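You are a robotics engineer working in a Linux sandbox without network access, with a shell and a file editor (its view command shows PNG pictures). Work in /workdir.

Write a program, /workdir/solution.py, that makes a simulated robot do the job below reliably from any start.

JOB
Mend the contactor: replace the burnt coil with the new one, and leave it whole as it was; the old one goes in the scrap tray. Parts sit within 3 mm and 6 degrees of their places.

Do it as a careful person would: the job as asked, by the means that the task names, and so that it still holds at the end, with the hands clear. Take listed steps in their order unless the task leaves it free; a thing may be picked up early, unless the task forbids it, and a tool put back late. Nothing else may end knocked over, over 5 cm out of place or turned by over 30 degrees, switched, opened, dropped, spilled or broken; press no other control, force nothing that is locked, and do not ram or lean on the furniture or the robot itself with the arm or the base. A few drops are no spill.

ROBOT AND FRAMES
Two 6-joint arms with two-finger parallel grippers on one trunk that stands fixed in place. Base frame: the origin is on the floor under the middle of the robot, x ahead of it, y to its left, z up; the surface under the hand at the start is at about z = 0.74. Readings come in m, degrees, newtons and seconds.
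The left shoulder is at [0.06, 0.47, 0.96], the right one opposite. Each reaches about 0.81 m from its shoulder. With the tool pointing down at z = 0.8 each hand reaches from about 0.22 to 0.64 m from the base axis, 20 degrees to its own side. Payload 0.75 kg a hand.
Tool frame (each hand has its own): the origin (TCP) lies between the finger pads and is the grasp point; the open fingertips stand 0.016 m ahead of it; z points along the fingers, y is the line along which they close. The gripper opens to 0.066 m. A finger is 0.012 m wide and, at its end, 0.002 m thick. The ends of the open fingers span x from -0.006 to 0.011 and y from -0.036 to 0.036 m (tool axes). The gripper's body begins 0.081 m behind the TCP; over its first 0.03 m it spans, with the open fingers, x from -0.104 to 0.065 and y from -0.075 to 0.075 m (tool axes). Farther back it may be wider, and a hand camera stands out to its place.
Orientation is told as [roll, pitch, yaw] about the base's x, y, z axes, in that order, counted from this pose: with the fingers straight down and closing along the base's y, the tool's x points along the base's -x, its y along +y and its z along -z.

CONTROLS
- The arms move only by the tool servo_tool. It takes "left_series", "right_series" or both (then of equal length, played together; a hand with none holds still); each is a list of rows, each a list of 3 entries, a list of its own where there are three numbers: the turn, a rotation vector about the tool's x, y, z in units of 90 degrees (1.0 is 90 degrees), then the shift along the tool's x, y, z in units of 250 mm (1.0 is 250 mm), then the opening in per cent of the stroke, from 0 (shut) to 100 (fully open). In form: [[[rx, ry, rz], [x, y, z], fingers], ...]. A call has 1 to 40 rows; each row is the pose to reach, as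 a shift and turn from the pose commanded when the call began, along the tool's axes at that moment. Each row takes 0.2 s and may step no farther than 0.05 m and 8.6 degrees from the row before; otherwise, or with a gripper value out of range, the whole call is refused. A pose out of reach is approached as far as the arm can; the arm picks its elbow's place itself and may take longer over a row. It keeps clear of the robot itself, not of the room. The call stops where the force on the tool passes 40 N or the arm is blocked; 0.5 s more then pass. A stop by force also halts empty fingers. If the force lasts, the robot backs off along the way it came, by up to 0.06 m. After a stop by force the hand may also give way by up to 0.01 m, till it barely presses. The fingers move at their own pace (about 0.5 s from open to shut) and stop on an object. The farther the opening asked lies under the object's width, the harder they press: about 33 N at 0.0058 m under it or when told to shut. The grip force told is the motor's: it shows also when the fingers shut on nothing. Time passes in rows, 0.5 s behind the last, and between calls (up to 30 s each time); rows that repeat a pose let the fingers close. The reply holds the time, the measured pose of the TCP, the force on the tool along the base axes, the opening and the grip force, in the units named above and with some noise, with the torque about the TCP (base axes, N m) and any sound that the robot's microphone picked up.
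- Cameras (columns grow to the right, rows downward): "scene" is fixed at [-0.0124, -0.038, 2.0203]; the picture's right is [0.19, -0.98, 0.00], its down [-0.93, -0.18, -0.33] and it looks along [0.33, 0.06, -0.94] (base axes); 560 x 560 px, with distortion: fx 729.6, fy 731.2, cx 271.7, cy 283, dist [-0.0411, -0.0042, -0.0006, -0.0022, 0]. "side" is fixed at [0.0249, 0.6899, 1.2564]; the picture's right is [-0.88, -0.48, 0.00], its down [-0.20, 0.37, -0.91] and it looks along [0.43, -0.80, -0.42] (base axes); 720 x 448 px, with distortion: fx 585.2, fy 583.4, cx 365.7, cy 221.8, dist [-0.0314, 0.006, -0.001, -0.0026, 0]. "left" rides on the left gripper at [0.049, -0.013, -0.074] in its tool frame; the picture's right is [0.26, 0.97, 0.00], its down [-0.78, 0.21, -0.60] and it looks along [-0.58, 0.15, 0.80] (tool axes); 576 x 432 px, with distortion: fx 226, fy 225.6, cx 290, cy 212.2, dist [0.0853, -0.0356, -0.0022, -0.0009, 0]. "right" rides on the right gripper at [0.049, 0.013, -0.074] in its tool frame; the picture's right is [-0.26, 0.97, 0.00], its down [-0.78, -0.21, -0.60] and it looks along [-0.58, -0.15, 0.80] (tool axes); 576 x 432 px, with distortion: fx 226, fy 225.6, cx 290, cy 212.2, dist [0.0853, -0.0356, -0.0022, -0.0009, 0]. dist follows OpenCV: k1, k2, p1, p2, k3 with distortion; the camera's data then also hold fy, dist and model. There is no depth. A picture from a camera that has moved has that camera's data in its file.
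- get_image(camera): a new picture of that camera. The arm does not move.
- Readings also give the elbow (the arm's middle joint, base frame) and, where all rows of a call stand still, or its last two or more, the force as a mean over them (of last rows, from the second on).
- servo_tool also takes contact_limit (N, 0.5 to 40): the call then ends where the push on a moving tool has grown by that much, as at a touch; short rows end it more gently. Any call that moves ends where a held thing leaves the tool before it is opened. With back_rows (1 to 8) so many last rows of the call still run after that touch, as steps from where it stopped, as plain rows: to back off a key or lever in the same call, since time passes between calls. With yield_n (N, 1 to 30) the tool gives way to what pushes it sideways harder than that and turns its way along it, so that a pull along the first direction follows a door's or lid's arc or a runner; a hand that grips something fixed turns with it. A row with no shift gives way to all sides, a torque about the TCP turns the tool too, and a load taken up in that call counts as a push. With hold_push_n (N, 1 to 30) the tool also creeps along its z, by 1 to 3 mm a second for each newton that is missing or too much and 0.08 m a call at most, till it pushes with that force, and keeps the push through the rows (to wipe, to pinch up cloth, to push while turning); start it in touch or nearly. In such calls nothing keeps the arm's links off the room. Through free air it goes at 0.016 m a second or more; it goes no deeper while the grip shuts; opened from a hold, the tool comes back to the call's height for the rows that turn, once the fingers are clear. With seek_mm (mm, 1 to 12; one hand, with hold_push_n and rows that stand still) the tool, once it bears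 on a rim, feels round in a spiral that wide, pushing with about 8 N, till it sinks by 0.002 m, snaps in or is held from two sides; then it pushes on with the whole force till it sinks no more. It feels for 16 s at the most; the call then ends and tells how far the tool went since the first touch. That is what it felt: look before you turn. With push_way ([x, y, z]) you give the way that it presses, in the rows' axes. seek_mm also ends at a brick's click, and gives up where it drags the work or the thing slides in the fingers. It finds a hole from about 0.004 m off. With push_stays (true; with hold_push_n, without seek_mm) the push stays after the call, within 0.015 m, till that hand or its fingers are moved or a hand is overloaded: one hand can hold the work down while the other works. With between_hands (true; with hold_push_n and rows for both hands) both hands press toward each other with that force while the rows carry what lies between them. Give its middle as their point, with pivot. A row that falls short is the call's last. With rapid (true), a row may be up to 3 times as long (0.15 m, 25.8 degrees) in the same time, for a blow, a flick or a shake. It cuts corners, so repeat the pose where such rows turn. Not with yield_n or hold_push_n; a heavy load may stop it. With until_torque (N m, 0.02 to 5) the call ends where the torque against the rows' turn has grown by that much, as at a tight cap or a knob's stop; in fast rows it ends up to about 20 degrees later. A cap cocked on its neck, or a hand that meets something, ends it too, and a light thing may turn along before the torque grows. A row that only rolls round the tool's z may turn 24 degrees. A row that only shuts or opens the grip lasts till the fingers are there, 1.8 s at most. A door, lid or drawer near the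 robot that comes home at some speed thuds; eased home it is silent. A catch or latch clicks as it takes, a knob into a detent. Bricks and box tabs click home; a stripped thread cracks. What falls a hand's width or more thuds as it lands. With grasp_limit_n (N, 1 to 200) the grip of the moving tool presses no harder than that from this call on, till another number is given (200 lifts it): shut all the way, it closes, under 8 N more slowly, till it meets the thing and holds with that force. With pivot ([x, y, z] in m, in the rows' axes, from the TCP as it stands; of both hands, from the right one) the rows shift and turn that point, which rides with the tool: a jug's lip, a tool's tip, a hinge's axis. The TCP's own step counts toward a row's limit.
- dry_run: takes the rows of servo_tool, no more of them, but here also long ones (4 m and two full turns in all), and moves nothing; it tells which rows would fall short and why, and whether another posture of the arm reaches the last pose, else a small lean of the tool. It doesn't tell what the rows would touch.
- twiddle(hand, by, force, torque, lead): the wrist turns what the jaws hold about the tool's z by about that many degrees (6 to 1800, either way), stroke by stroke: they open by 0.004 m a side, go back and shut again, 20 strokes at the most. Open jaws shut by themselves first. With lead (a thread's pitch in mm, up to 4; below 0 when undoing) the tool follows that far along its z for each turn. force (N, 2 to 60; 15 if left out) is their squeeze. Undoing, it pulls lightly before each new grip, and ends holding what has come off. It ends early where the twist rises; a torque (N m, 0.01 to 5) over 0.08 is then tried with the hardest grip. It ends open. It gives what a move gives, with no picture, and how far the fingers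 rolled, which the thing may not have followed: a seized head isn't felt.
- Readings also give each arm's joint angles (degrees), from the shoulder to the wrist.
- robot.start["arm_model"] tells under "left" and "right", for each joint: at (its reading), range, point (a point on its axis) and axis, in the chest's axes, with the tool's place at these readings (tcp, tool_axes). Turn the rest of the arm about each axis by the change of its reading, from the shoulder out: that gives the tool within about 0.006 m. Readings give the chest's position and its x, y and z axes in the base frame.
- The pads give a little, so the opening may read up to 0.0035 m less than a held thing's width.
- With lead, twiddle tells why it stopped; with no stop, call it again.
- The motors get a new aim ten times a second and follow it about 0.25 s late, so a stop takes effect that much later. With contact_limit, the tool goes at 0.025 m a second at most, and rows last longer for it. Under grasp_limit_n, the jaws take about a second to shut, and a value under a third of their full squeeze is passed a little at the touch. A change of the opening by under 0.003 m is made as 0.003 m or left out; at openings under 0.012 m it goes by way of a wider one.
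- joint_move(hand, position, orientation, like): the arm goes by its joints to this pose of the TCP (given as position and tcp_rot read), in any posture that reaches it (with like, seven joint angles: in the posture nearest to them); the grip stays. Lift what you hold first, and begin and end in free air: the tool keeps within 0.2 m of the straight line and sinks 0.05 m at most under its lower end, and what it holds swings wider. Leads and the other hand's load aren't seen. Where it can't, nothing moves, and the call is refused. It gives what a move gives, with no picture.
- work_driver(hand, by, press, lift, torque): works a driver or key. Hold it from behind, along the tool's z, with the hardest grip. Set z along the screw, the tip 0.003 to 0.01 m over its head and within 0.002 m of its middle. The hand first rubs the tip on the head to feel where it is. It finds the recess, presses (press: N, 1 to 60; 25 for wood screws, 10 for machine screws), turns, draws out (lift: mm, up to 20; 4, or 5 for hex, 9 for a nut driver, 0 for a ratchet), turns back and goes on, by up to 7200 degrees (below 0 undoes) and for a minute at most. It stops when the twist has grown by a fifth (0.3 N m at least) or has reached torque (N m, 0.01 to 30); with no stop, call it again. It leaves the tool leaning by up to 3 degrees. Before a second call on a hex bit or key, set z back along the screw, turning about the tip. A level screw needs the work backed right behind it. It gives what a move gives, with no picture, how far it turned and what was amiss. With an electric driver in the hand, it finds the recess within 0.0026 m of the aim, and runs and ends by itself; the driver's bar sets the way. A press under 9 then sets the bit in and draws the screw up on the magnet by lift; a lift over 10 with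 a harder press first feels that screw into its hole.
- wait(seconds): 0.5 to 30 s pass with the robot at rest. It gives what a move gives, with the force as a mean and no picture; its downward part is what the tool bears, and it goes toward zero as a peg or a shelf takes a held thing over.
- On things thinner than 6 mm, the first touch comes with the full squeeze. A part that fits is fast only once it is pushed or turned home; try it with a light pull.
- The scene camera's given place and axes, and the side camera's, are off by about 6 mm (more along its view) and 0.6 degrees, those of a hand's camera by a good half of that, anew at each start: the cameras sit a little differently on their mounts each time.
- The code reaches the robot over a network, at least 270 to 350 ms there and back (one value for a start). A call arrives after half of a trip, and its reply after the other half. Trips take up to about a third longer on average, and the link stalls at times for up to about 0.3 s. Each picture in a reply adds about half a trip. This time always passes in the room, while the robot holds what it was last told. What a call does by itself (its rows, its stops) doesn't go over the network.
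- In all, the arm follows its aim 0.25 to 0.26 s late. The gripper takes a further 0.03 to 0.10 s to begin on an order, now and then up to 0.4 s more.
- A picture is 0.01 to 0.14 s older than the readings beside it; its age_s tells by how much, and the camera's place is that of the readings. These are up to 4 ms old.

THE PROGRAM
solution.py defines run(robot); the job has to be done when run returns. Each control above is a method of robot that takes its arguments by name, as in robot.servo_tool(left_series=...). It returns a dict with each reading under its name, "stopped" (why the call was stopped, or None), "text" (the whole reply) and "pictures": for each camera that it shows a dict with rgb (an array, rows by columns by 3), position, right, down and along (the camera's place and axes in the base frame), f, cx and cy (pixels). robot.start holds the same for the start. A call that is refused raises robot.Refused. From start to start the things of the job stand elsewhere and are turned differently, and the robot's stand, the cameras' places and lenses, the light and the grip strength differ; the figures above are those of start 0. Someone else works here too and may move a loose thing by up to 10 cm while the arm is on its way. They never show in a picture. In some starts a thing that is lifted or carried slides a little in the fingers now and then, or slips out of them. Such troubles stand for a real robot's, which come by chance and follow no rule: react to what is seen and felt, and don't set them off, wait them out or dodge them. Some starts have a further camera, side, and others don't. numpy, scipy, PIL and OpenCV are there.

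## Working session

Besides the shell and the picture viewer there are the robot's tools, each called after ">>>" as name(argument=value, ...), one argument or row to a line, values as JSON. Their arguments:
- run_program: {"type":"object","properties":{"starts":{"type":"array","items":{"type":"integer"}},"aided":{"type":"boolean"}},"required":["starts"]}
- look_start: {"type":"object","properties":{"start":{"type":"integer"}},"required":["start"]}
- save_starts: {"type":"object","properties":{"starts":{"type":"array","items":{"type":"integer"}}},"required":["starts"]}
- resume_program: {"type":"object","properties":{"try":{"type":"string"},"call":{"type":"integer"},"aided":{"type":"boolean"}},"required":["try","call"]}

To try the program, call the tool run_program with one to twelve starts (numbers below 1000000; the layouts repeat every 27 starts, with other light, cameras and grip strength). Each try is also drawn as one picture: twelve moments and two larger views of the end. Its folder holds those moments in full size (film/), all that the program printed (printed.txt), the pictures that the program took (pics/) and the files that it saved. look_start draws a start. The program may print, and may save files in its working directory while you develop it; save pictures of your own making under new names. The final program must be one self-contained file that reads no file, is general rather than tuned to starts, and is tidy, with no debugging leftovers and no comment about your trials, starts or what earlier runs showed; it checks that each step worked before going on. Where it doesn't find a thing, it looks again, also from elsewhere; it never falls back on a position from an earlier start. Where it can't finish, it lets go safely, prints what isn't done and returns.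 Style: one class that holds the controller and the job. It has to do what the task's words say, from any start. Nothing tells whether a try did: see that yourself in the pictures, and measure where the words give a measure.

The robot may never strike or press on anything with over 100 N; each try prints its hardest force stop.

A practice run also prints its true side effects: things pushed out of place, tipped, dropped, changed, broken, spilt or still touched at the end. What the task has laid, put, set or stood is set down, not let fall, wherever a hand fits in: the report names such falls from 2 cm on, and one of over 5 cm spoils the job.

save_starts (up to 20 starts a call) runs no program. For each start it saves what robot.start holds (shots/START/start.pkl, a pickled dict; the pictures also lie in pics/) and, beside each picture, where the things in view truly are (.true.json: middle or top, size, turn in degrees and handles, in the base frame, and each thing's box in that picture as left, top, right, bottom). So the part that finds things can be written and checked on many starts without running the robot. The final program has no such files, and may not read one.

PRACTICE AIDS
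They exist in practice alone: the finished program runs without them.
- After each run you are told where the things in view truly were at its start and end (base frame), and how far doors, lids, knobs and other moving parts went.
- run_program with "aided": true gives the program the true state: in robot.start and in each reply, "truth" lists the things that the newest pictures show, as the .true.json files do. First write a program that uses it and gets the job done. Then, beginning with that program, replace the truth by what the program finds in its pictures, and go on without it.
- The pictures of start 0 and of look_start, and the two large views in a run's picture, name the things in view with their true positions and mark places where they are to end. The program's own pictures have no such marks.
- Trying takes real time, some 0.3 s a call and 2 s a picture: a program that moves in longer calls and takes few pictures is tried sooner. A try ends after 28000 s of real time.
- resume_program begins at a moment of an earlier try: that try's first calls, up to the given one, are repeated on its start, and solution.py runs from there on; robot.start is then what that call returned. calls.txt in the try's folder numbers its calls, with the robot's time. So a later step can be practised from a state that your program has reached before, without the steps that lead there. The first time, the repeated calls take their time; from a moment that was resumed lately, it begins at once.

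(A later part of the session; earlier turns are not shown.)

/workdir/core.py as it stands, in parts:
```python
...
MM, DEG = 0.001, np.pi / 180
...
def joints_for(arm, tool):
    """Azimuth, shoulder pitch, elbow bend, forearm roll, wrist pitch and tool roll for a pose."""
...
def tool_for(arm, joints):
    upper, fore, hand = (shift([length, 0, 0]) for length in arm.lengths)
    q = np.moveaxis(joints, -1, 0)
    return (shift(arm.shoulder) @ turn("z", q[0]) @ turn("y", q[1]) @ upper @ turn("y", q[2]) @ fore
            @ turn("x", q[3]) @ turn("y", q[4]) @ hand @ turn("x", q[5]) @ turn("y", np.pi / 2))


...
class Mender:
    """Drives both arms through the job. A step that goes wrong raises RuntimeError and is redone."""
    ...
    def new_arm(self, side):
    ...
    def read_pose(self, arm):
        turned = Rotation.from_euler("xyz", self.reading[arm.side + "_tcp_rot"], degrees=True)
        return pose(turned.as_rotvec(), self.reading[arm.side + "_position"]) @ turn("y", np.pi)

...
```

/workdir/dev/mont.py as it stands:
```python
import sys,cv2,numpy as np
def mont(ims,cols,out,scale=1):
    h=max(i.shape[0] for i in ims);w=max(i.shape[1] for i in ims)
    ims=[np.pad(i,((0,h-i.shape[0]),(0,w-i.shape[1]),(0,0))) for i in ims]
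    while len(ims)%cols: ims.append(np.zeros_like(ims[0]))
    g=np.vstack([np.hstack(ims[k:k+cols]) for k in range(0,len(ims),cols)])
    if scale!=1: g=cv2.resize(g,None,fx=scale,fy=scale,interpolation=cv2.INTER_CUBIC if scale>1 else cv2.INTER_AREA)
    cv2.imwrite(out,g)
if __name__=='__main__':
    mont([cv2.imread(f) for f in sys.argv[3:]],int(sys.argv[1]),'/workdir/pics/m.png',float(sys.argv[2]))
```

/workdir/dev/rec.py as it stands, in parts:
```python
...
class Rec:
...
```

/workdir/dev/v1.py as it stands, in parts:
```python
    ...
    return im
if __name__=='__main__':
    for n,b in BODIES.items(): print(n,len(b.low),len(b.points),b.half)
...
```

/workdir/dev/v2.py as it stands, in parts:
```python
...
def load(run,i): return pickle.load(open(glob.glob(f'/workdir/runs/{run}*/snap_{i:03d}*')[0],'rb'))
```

```bash
cd /workdir; python3 - <<'E'
import pickle,numpy as np
np.set_printoptions(suppress=True,precision=2,linewidth=200)
D=pickle.load(open('runs/011_start0/steps.pkl','rb'))
rows=D[0];q0=rows[0][3]
for t,new,c,q,ja in rows[:64]:
    print(f'{t:6.1f}',new,' | '.join(f'{a:5.2f} {b:5.2f}' for a,b in zip(np.degrees(c-q0),np.degrees(q-q0))), np.array(ja)-rows[0][4] if 0 else '')
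E
```

```text
   9.7 1 -0.04  0.00 | -2.00  0.00 | -0.38  0.00 | -0.01  0.00 | -0.15  0.00 |  0.05  0.00 
  11.0 0 -0.04  0.05 | -2.00 -0.21 | -0.38  0.12 | -0.01 -0.21 | -0.15 -0.13 |  0.05  0.14 
  12.3 0 -0.04  0.02 | -2.00 -0.24 | -0.38  0.09 | -0.01 -0.14 | -0.15 -0.14 |  0.05  0.12 
  13.6 0 -0.04  0.02 | -2.00 -0.35 | -0.38  0.19 | -0.01 -0.21 | -0.15 -0.20 |  0.05  0.12 
  14.9 0 -0.04  0.02 | -2.00 -0.30 | -0.38  0.02 | -0.01 -0.21 | -0.15 -0.08 |  0.05  0.13 
  16.2 0 -0.04  0.01 | -2.00 -0.36 | -0.38  0.09 | -0.01 -0.14 | -0.15 -0.16 |  0.05  0.11 
  17.5 0 -0.04  0.03 | -2.00 -0.44 | -0.38  0.16 | -0.01 -0.21 | -0.15 -0.23 |  0.05  0.13 
  18.8 0 -0.04  0.03 | -2.00 -0.34 | -0.38 -0.13 | -0.01 -0.21 | -0.15 -0.03 |  0.05  0.14 
  19.9 1 -0.17  0.01 | -2.05 -0.51 | -0.50 -0.02 | -0.07 -0.21 | -0.23 -0.25 | -0.17  0.12 
  21.2 0 -0.17  0.02 | -2.05 -0.50 | -0.50 -0.13 | -0.07 -0.21 | -0.23 -0.30 | -0.17  0.13 
  22.5 0 -0.17  0.01 | -2.05 -0.43 | -0.50 -0.36 | -0.07 -0.21 | -0.23 -0.14 | -0.17  0.13 
  23.8 0 -0.17 -0.01 | -2.05 -0.62 | -0.50 -0.13 | -0.07 -0.21 | -0.23 -0.32 | -0.17  0.10 
  24.8 1 -0.26 -0.18 | -2.19 -0.57 | -0.80 -0.52 | -0.36 -0.21 | -0.45 -0.26 | -0.33 -0.05 
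  26.1 0 -0.26 -0.21 | -2.19 -0.71 | -0.80 -0.33 | -0.36 -0.21 | -0.45 -0.44 | -0.33 -0.09 
  27.4 0 -0.26 -0.22 | -2.19 -0.63 | -0.80 -0.57 | -0.36 -0.21 | -0.45 -0.28 | -0.33 -0.09 
  28.7 0 -0.26 -0.21 | -2.19 -0.70 | -0.80 -0.54 | -0.36 -0.21 | -0.45 -0.38 | -0.33 -0.07 
  29.9 1 -0.39 -0.23 |  0.12  0.32 |  0.54 -0.67 |  0.02 -0.19 |  0.10  0.39 |  0.74  0.58 
  31.2 0 -0.39 -0.24 |  0.12  0.24 |  0.54 -0.43 |  0.02 -0.19 |  0.10  0.23 |  0.74  0.66 
  32.5 0 -0.39 -0.24 |  0.12  0.38 |  0.54 -0.61 |  0.02 -0.18 |  0.10  0.41 |  0.74  0.66 
  33.8 0 -0.39 -0.29 |  0.12  0.29 |  0.54 -0.38 |  0.02 -0.19 |  0.10  0.27 |  0.74  0.61 
  34.8 1 -0.57 -0.54 |  0.20  0.36 |  0.79 -0.20 |  0.18  0.10 |  0.25  0.30 |  0.96  0.56 
  36.1 0 -0.57 -0.55 |  0.20  0.33 |  0.79 -0.08 |  0.18  0.10 |  0.25  0.21 |  0.96  0.64 
  37.4 0 -0.57 -0.54 |  0.20  0.31 |  0.79 -0.04 |  0.18  0.10 |  0.25  0.19 |  0.96  0.65 
  38.7 0 -0.57 -0.55 |  0.20  0.45 |  0.79 -0.26 |  0.18  0.10 |  0.25  0.41 |  0.96  0.65 
  39.7 1 -0.61 -0.56 |  0.44  0.62 |  0.99 -0.29 |  0.41  0.13 |  0.31  0.82 |  1.20  0.93 
  41.0 0 -0.61 -0.56 |  0.44  0.60 |  0.99 -0.19 |  0.41  0.13 |  0.31  0.74 |  1.20  0.92 
  42.4 0 -0.61 -0.57 |  0.44  0.58 |  0.99 -0.11 |  0.41  0.13 |  0.31  0.68 |  1.20  0.91 
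  43.7 0 -0.61 -0.57 |  0.44  0.53 |  0.99  0.13 |  0.41  0.12 |  0.31  0.49 |  1.20  0.90 
  44.7 1  0.02 -0.19 | -1.77  0.47 |  1.10  0.40 |  0.45  0.30 |  0.98  0.95 |  0.12  0.17 
  46.0 0  0.02 -0.20 | -1.77  0.37 |  1.10  0.50 |  0.45  0.36 |  0.98  1.03 |  0.12  0.07 
  47.3 0  0.02 -0.25 | -1.77  0.37 |  1.10  0.47 |  0.45  0.36 |  0.98  1.07 |  0.12  0.03 
  48.6 0  0.02 -0.23 | -1.77  0.32 |  1.10  0.50 |  0.45  0.36 |  0.98  1.08 |  0.12  0.04 
  49.6 1  0.31  0.12 | -1.82  0.28 |  1.24  0.52 |  0.72  0.36 |  1.10  1.10 | -0.06  0.09 
  50.9 0  0.31  0.16 | -1.82  0.31 |  1.24  0.42 |  0.72  0.30 |  1.10  1.24 | -0.06  0.13 
  52.2 0  0.31  0.17 | -1.82  0.22 |  1.24  0.56 |  0.72  0.30 |  1.10  1.19 | -0.06  0.15 
  53.6 0  0.31  0.19 | -1.82  0.22 |  1.24  0.56 |  0.72  0.30 |  1.10  1.19 | -0.06  0.16 
  54.9 0  0.31  0.17 | -1.82  0.26 |  1.24  0.45 |  0.72  0.36 |  1.10  1.34 | -0.06  0.05 
  56.2 0  0.31  0.18 | -1.82  0.21 |  1.24  0.50 |  0.72  0.36 |  1.10  1.34 | -0.06  0.06 
  57.5 0  0.31  0.20 | -1.82  0.09 |  1.24  0.68 |  0.72  0.36 |  1.10  1.27 | -0.06  0.08 
  58.8 0  0.31  0.21 | -1.82  0.07 |  1.24  0.67 |  0.72  0.36 |  1.10  1.31 | -0.06  0.09 
  59.8 1  0.32  0.19 | -2.02 -0.07 |  1.52  1.29 |  0.97  0.98 |  1.37  1.20 | -0.26 -0.23 
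  61.2 0  0.32  0.21 | -2.02 -0.14 |  1.52  1.38 |  0.97  0.98 |  1.37  1.17 | -0.26 -0.21 
  62.5 0  0.32  0.21 | -2.02 -0.18 |  1.52  1.43 |  0.97  0.98 |  1.37  1.17 | -0.26 -0.21 
  63.8 0  0.32  0.22 | -2.02 -0.21 |  1.52  1.45 |  0.97  0.98 |  1.37  1.17 | -0.26 -0.20 
  64.8 1 -0.36 -0.43 |  0.40 -0.25 |  0.97  1.49 |  0.77  0.92 |  1.43  1.10 |  0.35 -0.06 
  66.1 0 -0.36 -0.46 |  0.40 -0.20 |  0.97  1.44 |  0.77  0.92 |  1.43  1.10 |  0.35 -0.09 
  67.4 0 -0.36 -0.47 |  0.40 -0.18 |  0.97  1.43 |  0.77  0.92 |  1.43  1.09 |  0.35 -0.09 
  68.7 0 -0.36 -0.46 |  0.40 -0.15 |  0.97  1.48 |  0.77  0.92 |  1.43  1.01 |  0.35 -0.09 
  69.8 1 -0.39 -0.47 |  0.59  0.31 |  0.85  0.94 |  0.56  0.81 |  1.63  1.63 |  0.48  0.29 
  71.1 0 -0.39 -0.48 |  0.59  0.38 |  0.85  0.79 |  0.56  0.81 |  1.63  1.71 |  0.48  0.29 
  72.4 0 -0.39 -0.49 |  0.59  0.40 |  0.85  0.75 |  0.56  0.81 |  1.63  1.73 |  0.48  0.28 
  73.7 0 -0.39 -0.49 |  0.59  0.40 |  0.85  0.76 |  0.56  0.81 |  1.63  1.71 |  0.48  0.28 
  74.7 1 -0.65 -0.47 |  0.78  0.53 |  0.61  0.61 |  0.45  0.27 |  1.79  1.87 |  0.54  0.56 
  76.0 0 -0.65 -0.48 |  0.78  0.60 |  0.61  0.46 |  0.45  0.27 |  1.79  1.95 |  0.54  0.56 
  77.3 0 -0.65 -0.52 |  0.78  0.56 |  0.61  0.51 |  0.45  0.34 |  1.79  1.87 |  0.54  0.52 
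  78.6 0 -0.65 -0.51 |  0.78  0.68 |  0.61  0.25 |  0.45  0.34 |  1.79  2.00 |  0.54  0.54 
  79.6 1 -0.10 -0.30 |  1.58  1.42 |  1.33  0.29 | -0.21  0.01 |  0.95  1.53 | -0.20 -0.01 
  81.0 0 -0.10 -0.29 |  1.58  1.45 |  1.33  0.32 | -0.21  0.01 |  0.95  1.48 | -0.20 -0.00 
  82.3 0 -0.10 -0.29 |  1.58  1.56 |  1.33  0.23 | -0.21  0.08 |  0.95  1.53 | -0.20 -0.01 
  83.6 0 -0.10 -0.26 |  1.58  1.63 |  1.33  0.19 | -0.21  0.01 |  0.95  1.57 | -0.20  0.02 
  84.6 1  0.01 -0.12 |  1.71  1.83 |  1.44  0.19 | -0.25 -0.20 |  0.89  1.57 | -0.28  0.04 
  85.9 0  0.01 -0.10 |  1.71  1.86 |  1.44  0.16 | -0.25 -0.21 |  0.89  1.58 | -0.28 -0.05 
  87.3 0  0.01 -0.09 |  1.71  1.86 |  1.44  0.17 | -0.25 -0.20 |  0.89  1.57 | -0.28 -0.03 
  88.7 0  0.01 -0.12 |  1.71  1.95 |  1.44  0.06 | -0.25 -0.14 |  0.89  1.67 | -0.28 -0.06 
```

```bash
cd /workdir && python3 - <<'E'
exec(open('/workdir/dev/rec.py').read())
np.set_printoptions(precision=3)
D=pickle.load(open('runs/011_start0/steps.pkl','rb'))
for t,new,c,q,ja in D[0][:8]+D[1][:3]: print(t,q/DEG,ja)
R=Rec('009_start0');m=Mender.__new__(Mender);m.robot=SimpleNamespace(start=R.start)
for side in ('left','right'):
    arm=m.new_arm(side);Q=[];A=[];E=[];X=[]
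    for n,kw,o in R.log:
        if n=='servo_tool':
            m.reading=o;Q.append(joints_for(arm,m.read_pose(arm))/DEG);A.append(o[side+'_joint angles']);E.append(o[side+'_elbow']);X.append(o[side+'_position']+o[side+'_tcp_rot'])
    Q,A,E,X=map(np.array,(Q,A,E,X));A=np.delete(A,2,1)
    print(side,arm.lengths,arm.shoulder)
    for j in range(6):
        c=np.polyfit(A[:,j],Q[:,j],1);print(j,c,'res',np.std(Q[:,j]-np.polyval(c,A[:,j])))
    if side=='right': print('parked noise',np.std(np.diff(X[20:120],axis=0),0)/2**.5*[1000,1000,1000,1,1,1],np.std(np.diff(A[20:120],axis=0),0)/2**.5,np.std(np.diff(E[20:120],axis=0),0)*707); print(X[30:40],A[30:40])
print(R.start['arm_model']['left'])
E
```

```text
9.7 [-44.565 -33.813  33.832   3.114  92.099  45.114] [44.5, 44.9, 0.0, 45.1, -3.1, 92.1, -45.2]
11.0 [-44.519 -34.02   33.953   2.906  91.966  45.253] [44.5, 44.8, 0.0, 45.1, -3.0, 92.1, -45.3]
12.3 [-44.545 -34.055  33.924   2.976  91.961  45.233] [44.5, 44.7, 0.0, 45.1, -3.0, 92.0, -45.3]
13.6 [-44.541 -34.162  34.02    2.905  91.9    45.234] [44.5, 44.7, 0.0, 45.1, -3.0, 92.0, -45.3]
14.9 [-44.541 -34.114  33.855   2.906  92.016  45.239] [44.5, 44.6, 0.0, 45.1, -3.0, 92.0, -45.3]
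16.2 [-44.56  -34.172  33.927   2.975  91.934  45.223] [44.5, 44.6, 0.0, 45.1, -3.0, 92.0, -45.3]
17.5 [-44.534 -34.254  33.997   2.905  91.874  45.245] [44.5, 44.5, 0.0, 45.1, -3.0, 92.0, -45.3]
18.8 [-44.534 -34.158  33.705   2.905  92.069  45.255] [44.5, 44.5, 0.0, 45.1, -2.9, 92.0, -45.3]
173.2 [-45.936 -69.477  90.351   3.217  71.103  41.897] [45.9, 9.2, 0.0, 101.6, -3.3, 71.1, -41.9]
174.5 [-45.919 -69.664  90.338   3.23   71.019  41.917] [45.9, 9.1, 0.0, 101.5, -3.3, 71.1, -41.9]
175.8 [-45.93  -69.756  90.32    3.233  70.994  41.809] [45.9, 9.1, 0.0, 101.5, -3.3, 71.1, -41.9]
left [0.306 0.3   0.2  ] [0.06 0.47 0.96]
0 [-0.999 -0.031] res 0.03441880967867944
1 [  1.001 -78.776] res 0.04080621896929248
2 [  1.001 -11.282] res 0.06005793656345031
3 [-1.003 -0.012] res 0.04625186317972722
4 [ 1.    -0.008] res 0.06126303127563265
5 [-1.001 -0.098] res 0.05452018949335174
right [0.306 0.3   0.2  ] [ 0.06 -0.47  0.96]
0 [0.999 0.023] res 0.03279813937113336
1 [  1.    -78.785] res 0.044325643099243396
2 [  1.    -11.138] res 0.030911337772276982
3 [1.029 0.013] res 0.03901082804448173
4 [ 1.002 -0.181] res 0.026854774510002347
5 [1.001 0.03 ] res 0.04240764938272187
parked noise [ 9.87  36.678 16.615  0.456  0.348  9.608] [5.11  5.16  3.951 0.269 1.384 5.487] [16.715 17.533 10.413]
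[[ 0.327 -0.471  0.983  0.9   -1.3    0.   ]
 [ 0.327 -0.471  0.983  0.9   -1.3    0.   ]
 [ 0.327 -0.471  0.983  0.9   -1.3    0.   ]
 [ 0.327 -0.471  0.983  0.9   -1.3    0.   ]
 [ 0.327 -0.471  0.983  0.9   -1.3    0.   ]
 [ 0.327 -0.471  0.983  0.9   -1.3    0.   ]
 [ 0.327 -0.471  0.983  0.9   -1.4    0.   ]
 [ 0.327 -0.471  0.983  0.9   -1.4    0.   ]
 [ 0.327 -0.471  0.983  0.9   -1.4    0.   ]
 [ 0.327 -0.471  0.983  0.9   -1.4    0.   ]] [[ -0.9 -16.  122.    0.9  72.8  -1.1]
 [ -0.9 -16.  122.    0.9  72.8  -1.1]
 [ -0.9 -16.1 122.    0.9  72.8  -1.1]
 [ -0.9 -16.1 122.    0.9  72.8  -1.1]
 [ -0.9 -16.1 122.    0.9  72.8  -1.1]
 [ -0.9 -16.1 122.    0.9  72.8  -1.1]
 [ -0.9 -16.1 122.    0.9  72.8  -1.1]
 [ -0.9 -16.1 122.    0.9  72.8  -1.1]
 [ -0.9 -16.1 122.    0.9  72.8  -1.1]
 [ -0.9 -16.1 122.    0.9  72.8  -1.1]]
{'at': [50.04, 7.4, 0.0, 72.69, 0.03, 100.67, 49.97], 'range': [[-175.0, 175.0], [-104.0, 70.0], [0.0, 0.0], [2.0, 178.0], [-175.0, 175.0], [-105.0, 126.0], [-175.0, 175.0]], 'point': [[0.06, 0.47, -0.048], [0.06, 0.47, 0.0], [0.06, 0.47, 0.0], [0.1227, 0.3951, 0.2898], [0.2493, 0.2441, 0.3242], [0.3125, 0.1686, 0.3414], [0.3116, 0.1696, 0.2367]], 'axis': [[0.0, 0.0, -1.0], [0.7665, 0.6422, 0.0], [0.0, 0.0, 0.0], [0.7665, 0.6422, 0.0], [-0.6327, 0.7551, -0.172], [0.7666, 0.6422, -0.0005], [0.009, -0.0099, 0.9999]], 'slides': [False, False, False, False, False, False, False], 'tcp': [0.3108, 0.1706, 0.1417], 'tool_axes': [[-1.0, 0.0004, 0.0082], [0.0005, 1.0, 0.0099], [-0.0082, 0.0099, -0.9999]]}
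```

```bash
cd /workdir && cat > dev/m2.py <<'E'
exec(open('/workdir/dev/rec.py').read())
arm=SimpleNamespace(lengths=np.array([.30594,.3,.2]),shoulder=np.array([.06,.47,.96]))
def fuse(q,ja):
    p=tool_for(arm,q)[:3,3];a=(np.delete(ja,2)*[-1,1,1,-1,1,-1]+[0,-78.69,-11.31,0,0,0])*DEG
    P=tool_for(arm,a+np.vstack([np.zeros(6),np.eye(6)*1e-4]))[:,:3,3];J=(P[1:]-P[0]).T/1e-4
    return a+np.linalg.pinv(J)@(p-P[0])
if __name__=='__main__':
  for run in ('011_start0','011_start4'):
    for rows in pickle.load(open(f'/workdir/runs/{run}/steps.pkl','rb')):
        C=np.array([r[2] for r in rows])/DEG;Q=np.array([fuse(r[3],r[4]) for r in rows])/DEG;I=[i for i,r in enumerate(rows) if r[1]][1:]
        print(run)
        for j in range(6):
            for sg in (-1,1):
                k=[i for i in I if (C[i,j]-C[i-1,j])*sg>0]
                k.sort(key=lambda i:(C[i,j]-Q[i-1,j])*sg)
                print(j,sg,' '.join(f'{C[i,j]-Q[i-1,j]:.2f}>{C[i,j]-Q[i,j]:.2f}>{C[i,j]-Q[i+2,j]:.2f}'.replace('0.','.') for i in k[::1]))
E
python3 dev/m2.py | head -39
```

```text
011_start0
0 -1 .09>.07>.09 -.04>-.04>-.02 -.17>-.14>-.14 -.18>-.14>-.12 -.21>-.19>-.18 -.22>-.14>-.13 -.24>-.19>-.19 -.24>-.09>-.04 -.25>-.03>.00 -.31>-.33>-.28 -.42>-.18>-.09 -.45>-.24>-.20 -.46>-.23>-.21 -.46>-.33>-.26 -.58>.10>.13
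0 1 .10>-.01>-.06 .12>.12>.10 .19>.09>.05 .20>-.03>-.06 .20>.01>-.03 .21>.01>-.07 .29>.15>.12 .38>.11>.05 .40>.22>.19 .55>.19>.17 .61>.25>.27 .63>.00>-.03
1 -1 -1.66>-1.60>-1.56 -1.67>-1.66>-1.58 -1.88>-1.87>-1.78 -1.89>-1.84>-1.78 -1.96>-1.95>-1.89 -1.98>-1.95>-1.88 -2.00>-1.87>-1.79 -2.02>-1.99>-1.88 -2.02>-2.01>-1.91 -2.10>-1.97>-1.87 -2.17>-2.15>-2.05 -2.24>-2.15>-2.07 -2.30>-2.35>-2.28 -2.33>-2.33>-2.26 -2.34>-2.32>-2.22 -2.34>-2.13>-2.02 -2.45>-2.28>-2.18
1 1 -.13>-.19>-.18 -.10>-.07>-.12 .05>-.12>-.15 .12>-.11>-.17 .31>.12>.10 .57>.63>.58 .74>.18>.13 .75>-.20>-.21 .85>.55>.46 .87>.09>.02
2 -1 .98>.98>1.03 .94>.96>1.04 -.04>.22>.32 -.12>-.08>.01 -.13>-.11>-.02 -.23>-.22>-.16 -.37>.98>1.05 -.42>-.49>-.47 -.45>-.37>-.24 -.48>-.22>-.19 -.54>-.11>-.02 -.63>.10>.21
2 1 .35>.37>.02 .40>.37>.45 .57>.34>.32 .71>.55>.40 .79>.83>.71 .86>.27>.16 .94>.49>.44 1.13>1.15>1.09 1.13>.59>.47 1.15>1.17>1.14 1.18>1.22>1.30 1.19>1.20>1.06 1.23>.75>.71 1.24>1.02>.95 1.47>1.04>.97
3 -1 .41>.02>.00 .15>.16>.13 -.04>-.04>-.02 -.15>-.13>-.15 -.20>-.21>-.19 -.26>-.26>-.26 -.32>-.13>-.11 -.32>.09>.16 -.40>.07>.07 -.41>-.22>-.22 -.44>-.22>.08 -.51>-.30>-.28
3 1 .12>.20>.19 .22>.25>.24 .23>.14>.15 .24>.24>.24 .28>.09>.00 .29>.07>.08 .32>.25>.04 .34>.35>.34 .45>.26>.26 .51>.30>.28 .51>.39>.41 .53>.24>.26 .57>.01>.00 .66>.34>.25 .67>.56>.55
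4 -1 -.13>-.08>-.01 -.30>-.24>-.20 -.42>-.30>-.31 -.43>-.34>-.35 -.63>-.67>-.71 -.66>-.15>-.09 -.76>-.63>-.64 -.76>-.72>-.74 -.92>-.74>-.71 -.94>-.68>-.63 -1.07>-.44>-.24 -1.10>-.69>-.57
4 1 -.09>-.08>-.05 -.03>-.29>-.28 -.03>-.10>-.12 .00>-.40>-.40 .05>.13>.13 .10>.01>-.03 .11>-.08>-.04 .15>-.13>-.16 .20>.30>.35 .24>-.03>-.17 .29>.10>-.16 .31>.38>.37 .38>-.29>-.22 .42>.27>.25 .61>-.18>-.20
5 -1 -.21>-.21>-.31 -.25>-.25>-.25 -.36>-.36>-.36 -.37>-.37>-.37 -.37>-.07>-.07 -.44>-.14>-.04 -.49>-.29>-.29 -.50>-.40>-.40 -.52>-.32>-.32 -.59>-.59>-.59 -.61>-.51>-.51 -.64>-.14>-.14 -.78>-.28>-.28 -.87>-.07>-.07
5 1 -.47>-.27>-.27 -.13>-.33>-.03 -.05>-.15>-.15 -.02>-.22>-.22 .02>-.28>-.28 .15>-.05>-.05 .26>-.04>-.04 .28>.28>.28 .44>-.16>-.26 .49>.19>.09 .52>.22>.22 .56>.36>.36 .75>.05>.05
011_start0
0 -1 .04>.04>.02 -.18>-.16>-.19 -.18>-.14>-.13 -.23>-.05>-.02 -.25>-.16>-.17 -.29>.11>.09 -.32>-.31>-.33 -.33>-.26>-.23 -.33>-.34>-.31 -.34>-.33>-.32 -.42>-.03>.08 -.46>-.20>-.19 -.54>-.15>-.10 -.54>-.20>-.22 -.60>-.35>-.34
0 1 -.02>-.01>-.01 .16>.11>-.05 .16>.16>.14 .24>.16>.14 .27>.26>.20 .28>.08>.07 .30>-.08>-.12 .30>.08>-.00 .41>-.07>-.09 .41>.22>.22 .49>.16>.12 .50>.28>.24
1 -1 .63>.64>.57 .61>.58>.55 .54>.52>.48 -1.09>-1.09>-1.04 -1.13>-1.08>-.89 -1.16>-1.15>-1.07 -1.30>-1.29>-1.24 -2.45>-1.60>-1.34
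1 1 .62>.66>.64 .65>.62>.61 .65>.35>.31 .67>.53>.46 .68>.64>.66 .71>.49>.44 .72>.73>.62 .73>.66>.66 .73>.74>.74 .75>.73>.70 .77>.60>.58 .79>.72>.67 .79>.62>.60 .83>.81>.78 .86>.72>.68 .92>.86>.59 .96>.87>.86 1.04>.80>.74 1.06>.62>.56
2 -1 .10>.13>.04 .08>.15>.15 -.07>-.04>-.05 -.08>-.03>-.01 -.17>-.20>-.08 -.21>-.21>-.23 -.23>-.21>-.18 -.26>-.20>-.11 -.28>-.22>-.20 -.33>-.30>-.15 -.33>-.30>-.20 -.36>-.34>-.25 -.37>-.36>-.24 -.39>-.38>-.38 -.42>-.37>-.25 -.59>-.56>-.38 -.62>-.51>-.35 -.65>-.43>-.36 -.66>-.53>-.42 -.66>-.63>-.44
2 1 -.18>-.15>-.10 .31>-.14>-.21 .50>.48>.32 .53>.43>.24 1.05>.56>.37 1.29>.66>.54 1.43>.27>.11
3 -1 -.11>-.11>-.08 -.13>-.13>.07 -.15>.06>.05 -.18>-.01>-.00 -.19>-.18>-.19 -.19>-.18>-.10 -.23>-.16>.06 -.32>-.28>-.30 -.33>-.33>-.24 -.41>-.10>-.11 -.44>-.25>-.23 -.46>-.20>-.16 -.48>-.29>-.28 -.53>-.04>-.04 -.74>-.43>-.15
3 1 -.02>-.04>-.01 .11>-.10>-.10 .13>.12>.13 .19>.19>.20 .21>.08>.09 .29>.29>.31 .33>.25>.24 .42>.10>.11 .47>.16>.16 .53>.21>.02 .62>-.07>-.08 .64>.13>.06
4 -1 .02>-.03>.00 -.31>-.31>-.31 -.36>-.27>-.06 -.36>-.04>.00 -.60>-.22>-.19 -.60>-.18>-.12 -.63>-.32>-.12 -.94>-.17>-.19 -.96>-.46>-.44
4 1 .05>.03>.06 .08>.10>.09 .12>.17>.16 .12>.10>.08 .15>.17>.11 .16>.12>.16 .20>-.01>-.01 .21>.04>.02 .24>.25>.18 .24>.24>.24 .30>-.02>.10 .33>.23>.26 .39>.07>.07 .42>.08>.06 .43>.27>.17 .46>.01>-.02 .48>.35>.27 .53>.39>.34
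5 -1 -.15>-.05>-.05 -.27>-.27>-.27 -.29>-.19>-.19 -.32>-.22>-.12 -.36>-.36>-.36 -.40>-.40>-.40 -.45>-.25>-.25 -.54>-.44>-.44 -.59>-.09>-.09 -.60>-.50>-.50 -.73>-.23>-.23 -.81>-.21>.09
5 1 -.19>-.19>-.19 -.18>-.28>-.28 .10>-.20>-.20 .13>.13>.13 .13>.03>.03 .15>-.05>-.05 .33>.03>.03 .36>.26>.26 .39>.19>.19 .39>-.21>-.31 .42>.02>.02 .42>.42>.12 .43>.13>.13 .46>.16>.16 .59>.19>.09
011_start4
0 -1 .03>.04>.07 -.02>.01>.05 -.05>.03>.04 -.16>-.05>.01 -.16>.03>.05 -.16>-.15>-.13 -.17>-.03>-.00 -.20>-.08>-.04 -.21>-.07>.03 -.37>-.01>-.03 -.37>-.12>-.11 -.57>.04>.07
0 1 .16>.13>.15 .22>.19>.20 .22>.23>.22 .26>.18>.12 .29>.21>.13 .30>.13>.10 .34>.21>.18 .36>.26>.21 .40>.29>.28 .45>.27>.25 .48>.19>.21 .48>.19>.17 .51>.22>.19 .58>.19>.15 .60>.27>.22
1 -1 -1.66>-1.66>-1.57 -1.79>-1.80>-1.75 -1.90>-1.84>-1.78 -1.93>-1.92>-1.85 -1.94>-1.89>-1.82 -1.95>-1.94>-1.84 -1.97>-1.89>-1.84 -1.99>-1.92>-1.83 -2.00>-2.01>-1.90 -2.00>-1.98>-1.90 -2.01>-2.00>-1.91 -2.07>-2.02>-1.67 -2.10>-2.05>-1.93 -2.12>-2.12>-2.01 -2.15>-1.84>-1.70 -2.22>-2.04>-1.95 -2.27>-2.25>-2.11
1 1 -.00>.01>-.03 .18>.16>.12 .19>.15>.10 .26>.24>.21 .52>.17>.11 .73>.69>.60 .76>.12>.08 .85>.07>-.08 .96>.44>.43 .99>.33>.23
2 -1 .17>.01>.11 .09>.11>.12 .04>.02>-.03 .02>.11>.38 -.11>-.08>-.15 -.25>-.01>-.02 -.35>-.29>-.22 -.44>.03>.02 -.49>-.10>.09 -.62>.30>.33 -.63>-.02>-.00 -.70>-.65>-.54
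2 1 .25>.32>.59 .30>.36>.31 .34>.37>.47 .37>.19>.08 .67>.71>.62 .74>.68>.60 .77>.75>.71 .84>.85>.85 .88>.28>.28 .91>.67>.60 .97>.42>.22 1.01>1.00>1.01 1.06>1.03>.94 1.07>.42>.24 1.23>.94>.86
3 -1 -.36>-.24>-.25 -.45>-.46>-.45 -.45>-.46>-.46 -.46>-.37>-.38 -.49>-.37>-.36 -.52>-.32>-.23 -.54>-.54>-.53 -.60>-.50>-.49 -.63>-.43>-.45 -.64>-.68>-.56 -.65>-.63>-.64 -.68>-.50>-.39 -.73>-.65>-.64 -.79>-.41>-.41 -.86>-.25>-.24
3 1 -.38>-.47>-.48 -.20>-.30>-.32 -.10>-.09>-.09 -.08>-.15>-.24 -.03>-.11>-.32 .08>-.32>-.33 .15>-.17>-.16 .16>-.14>-.25 .17>.05>-.06 .26>-.13>-.15 .31>-.08>-.07 .62>-.07>-.17
4 -1 -.10>-.24>-.19 -.12>-.09>-.08 -.14>-.20>-.10 -.17>-.12>-.17 -.28>.11>.20 -.40>-.42>-.43 -.43>-.48>-.45 -.43>-.28>-.29 -.68>-.12>-.15 -.71>-.28>.03 -.78>-.06>-.12 -.96>-.20>-.09
4 1 -.21>-.25>-.28 -.17>-.17>-.20 -.12>-.12>-.14 -.01>.02>.05 .05>-.01>-.09 .05>.06>.08 .14>-.26>-.35 .22>.18>.14 .39>-.07>-.07 .45>-.17>-.37 .46>.22>.24 .49>-.18>-.18 .54>.05>-.05 .54>-.18>-.25 .64>.26>.29
5 -1 -.06>-.06>-.06 -.09>.01>.01 -.15>-.05>-.05 -.22>-.22>-.22 -.24>-.14>-.14 -.24>-.24>-.24 -.42>-.22>-.22 -.42>-.02>-.02 -.53>-.23>-.13 -.68>.02>.02 -.84>-.04>-.04
5 1 -.01>-.21>-.01 .16>-.04>-.04 .20>.20>.20 .22>.22>.22 .27>.27>.27 .30>.10>.10 .32>.12>.02 .33>.33>.23 .34>.34>.24 .36>-.04>-.04 .44>.34>.24 .46>.16>.16 .49>.39>.29 .53>.43>.33 .72>.12>.12 .78>.08>.08
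```

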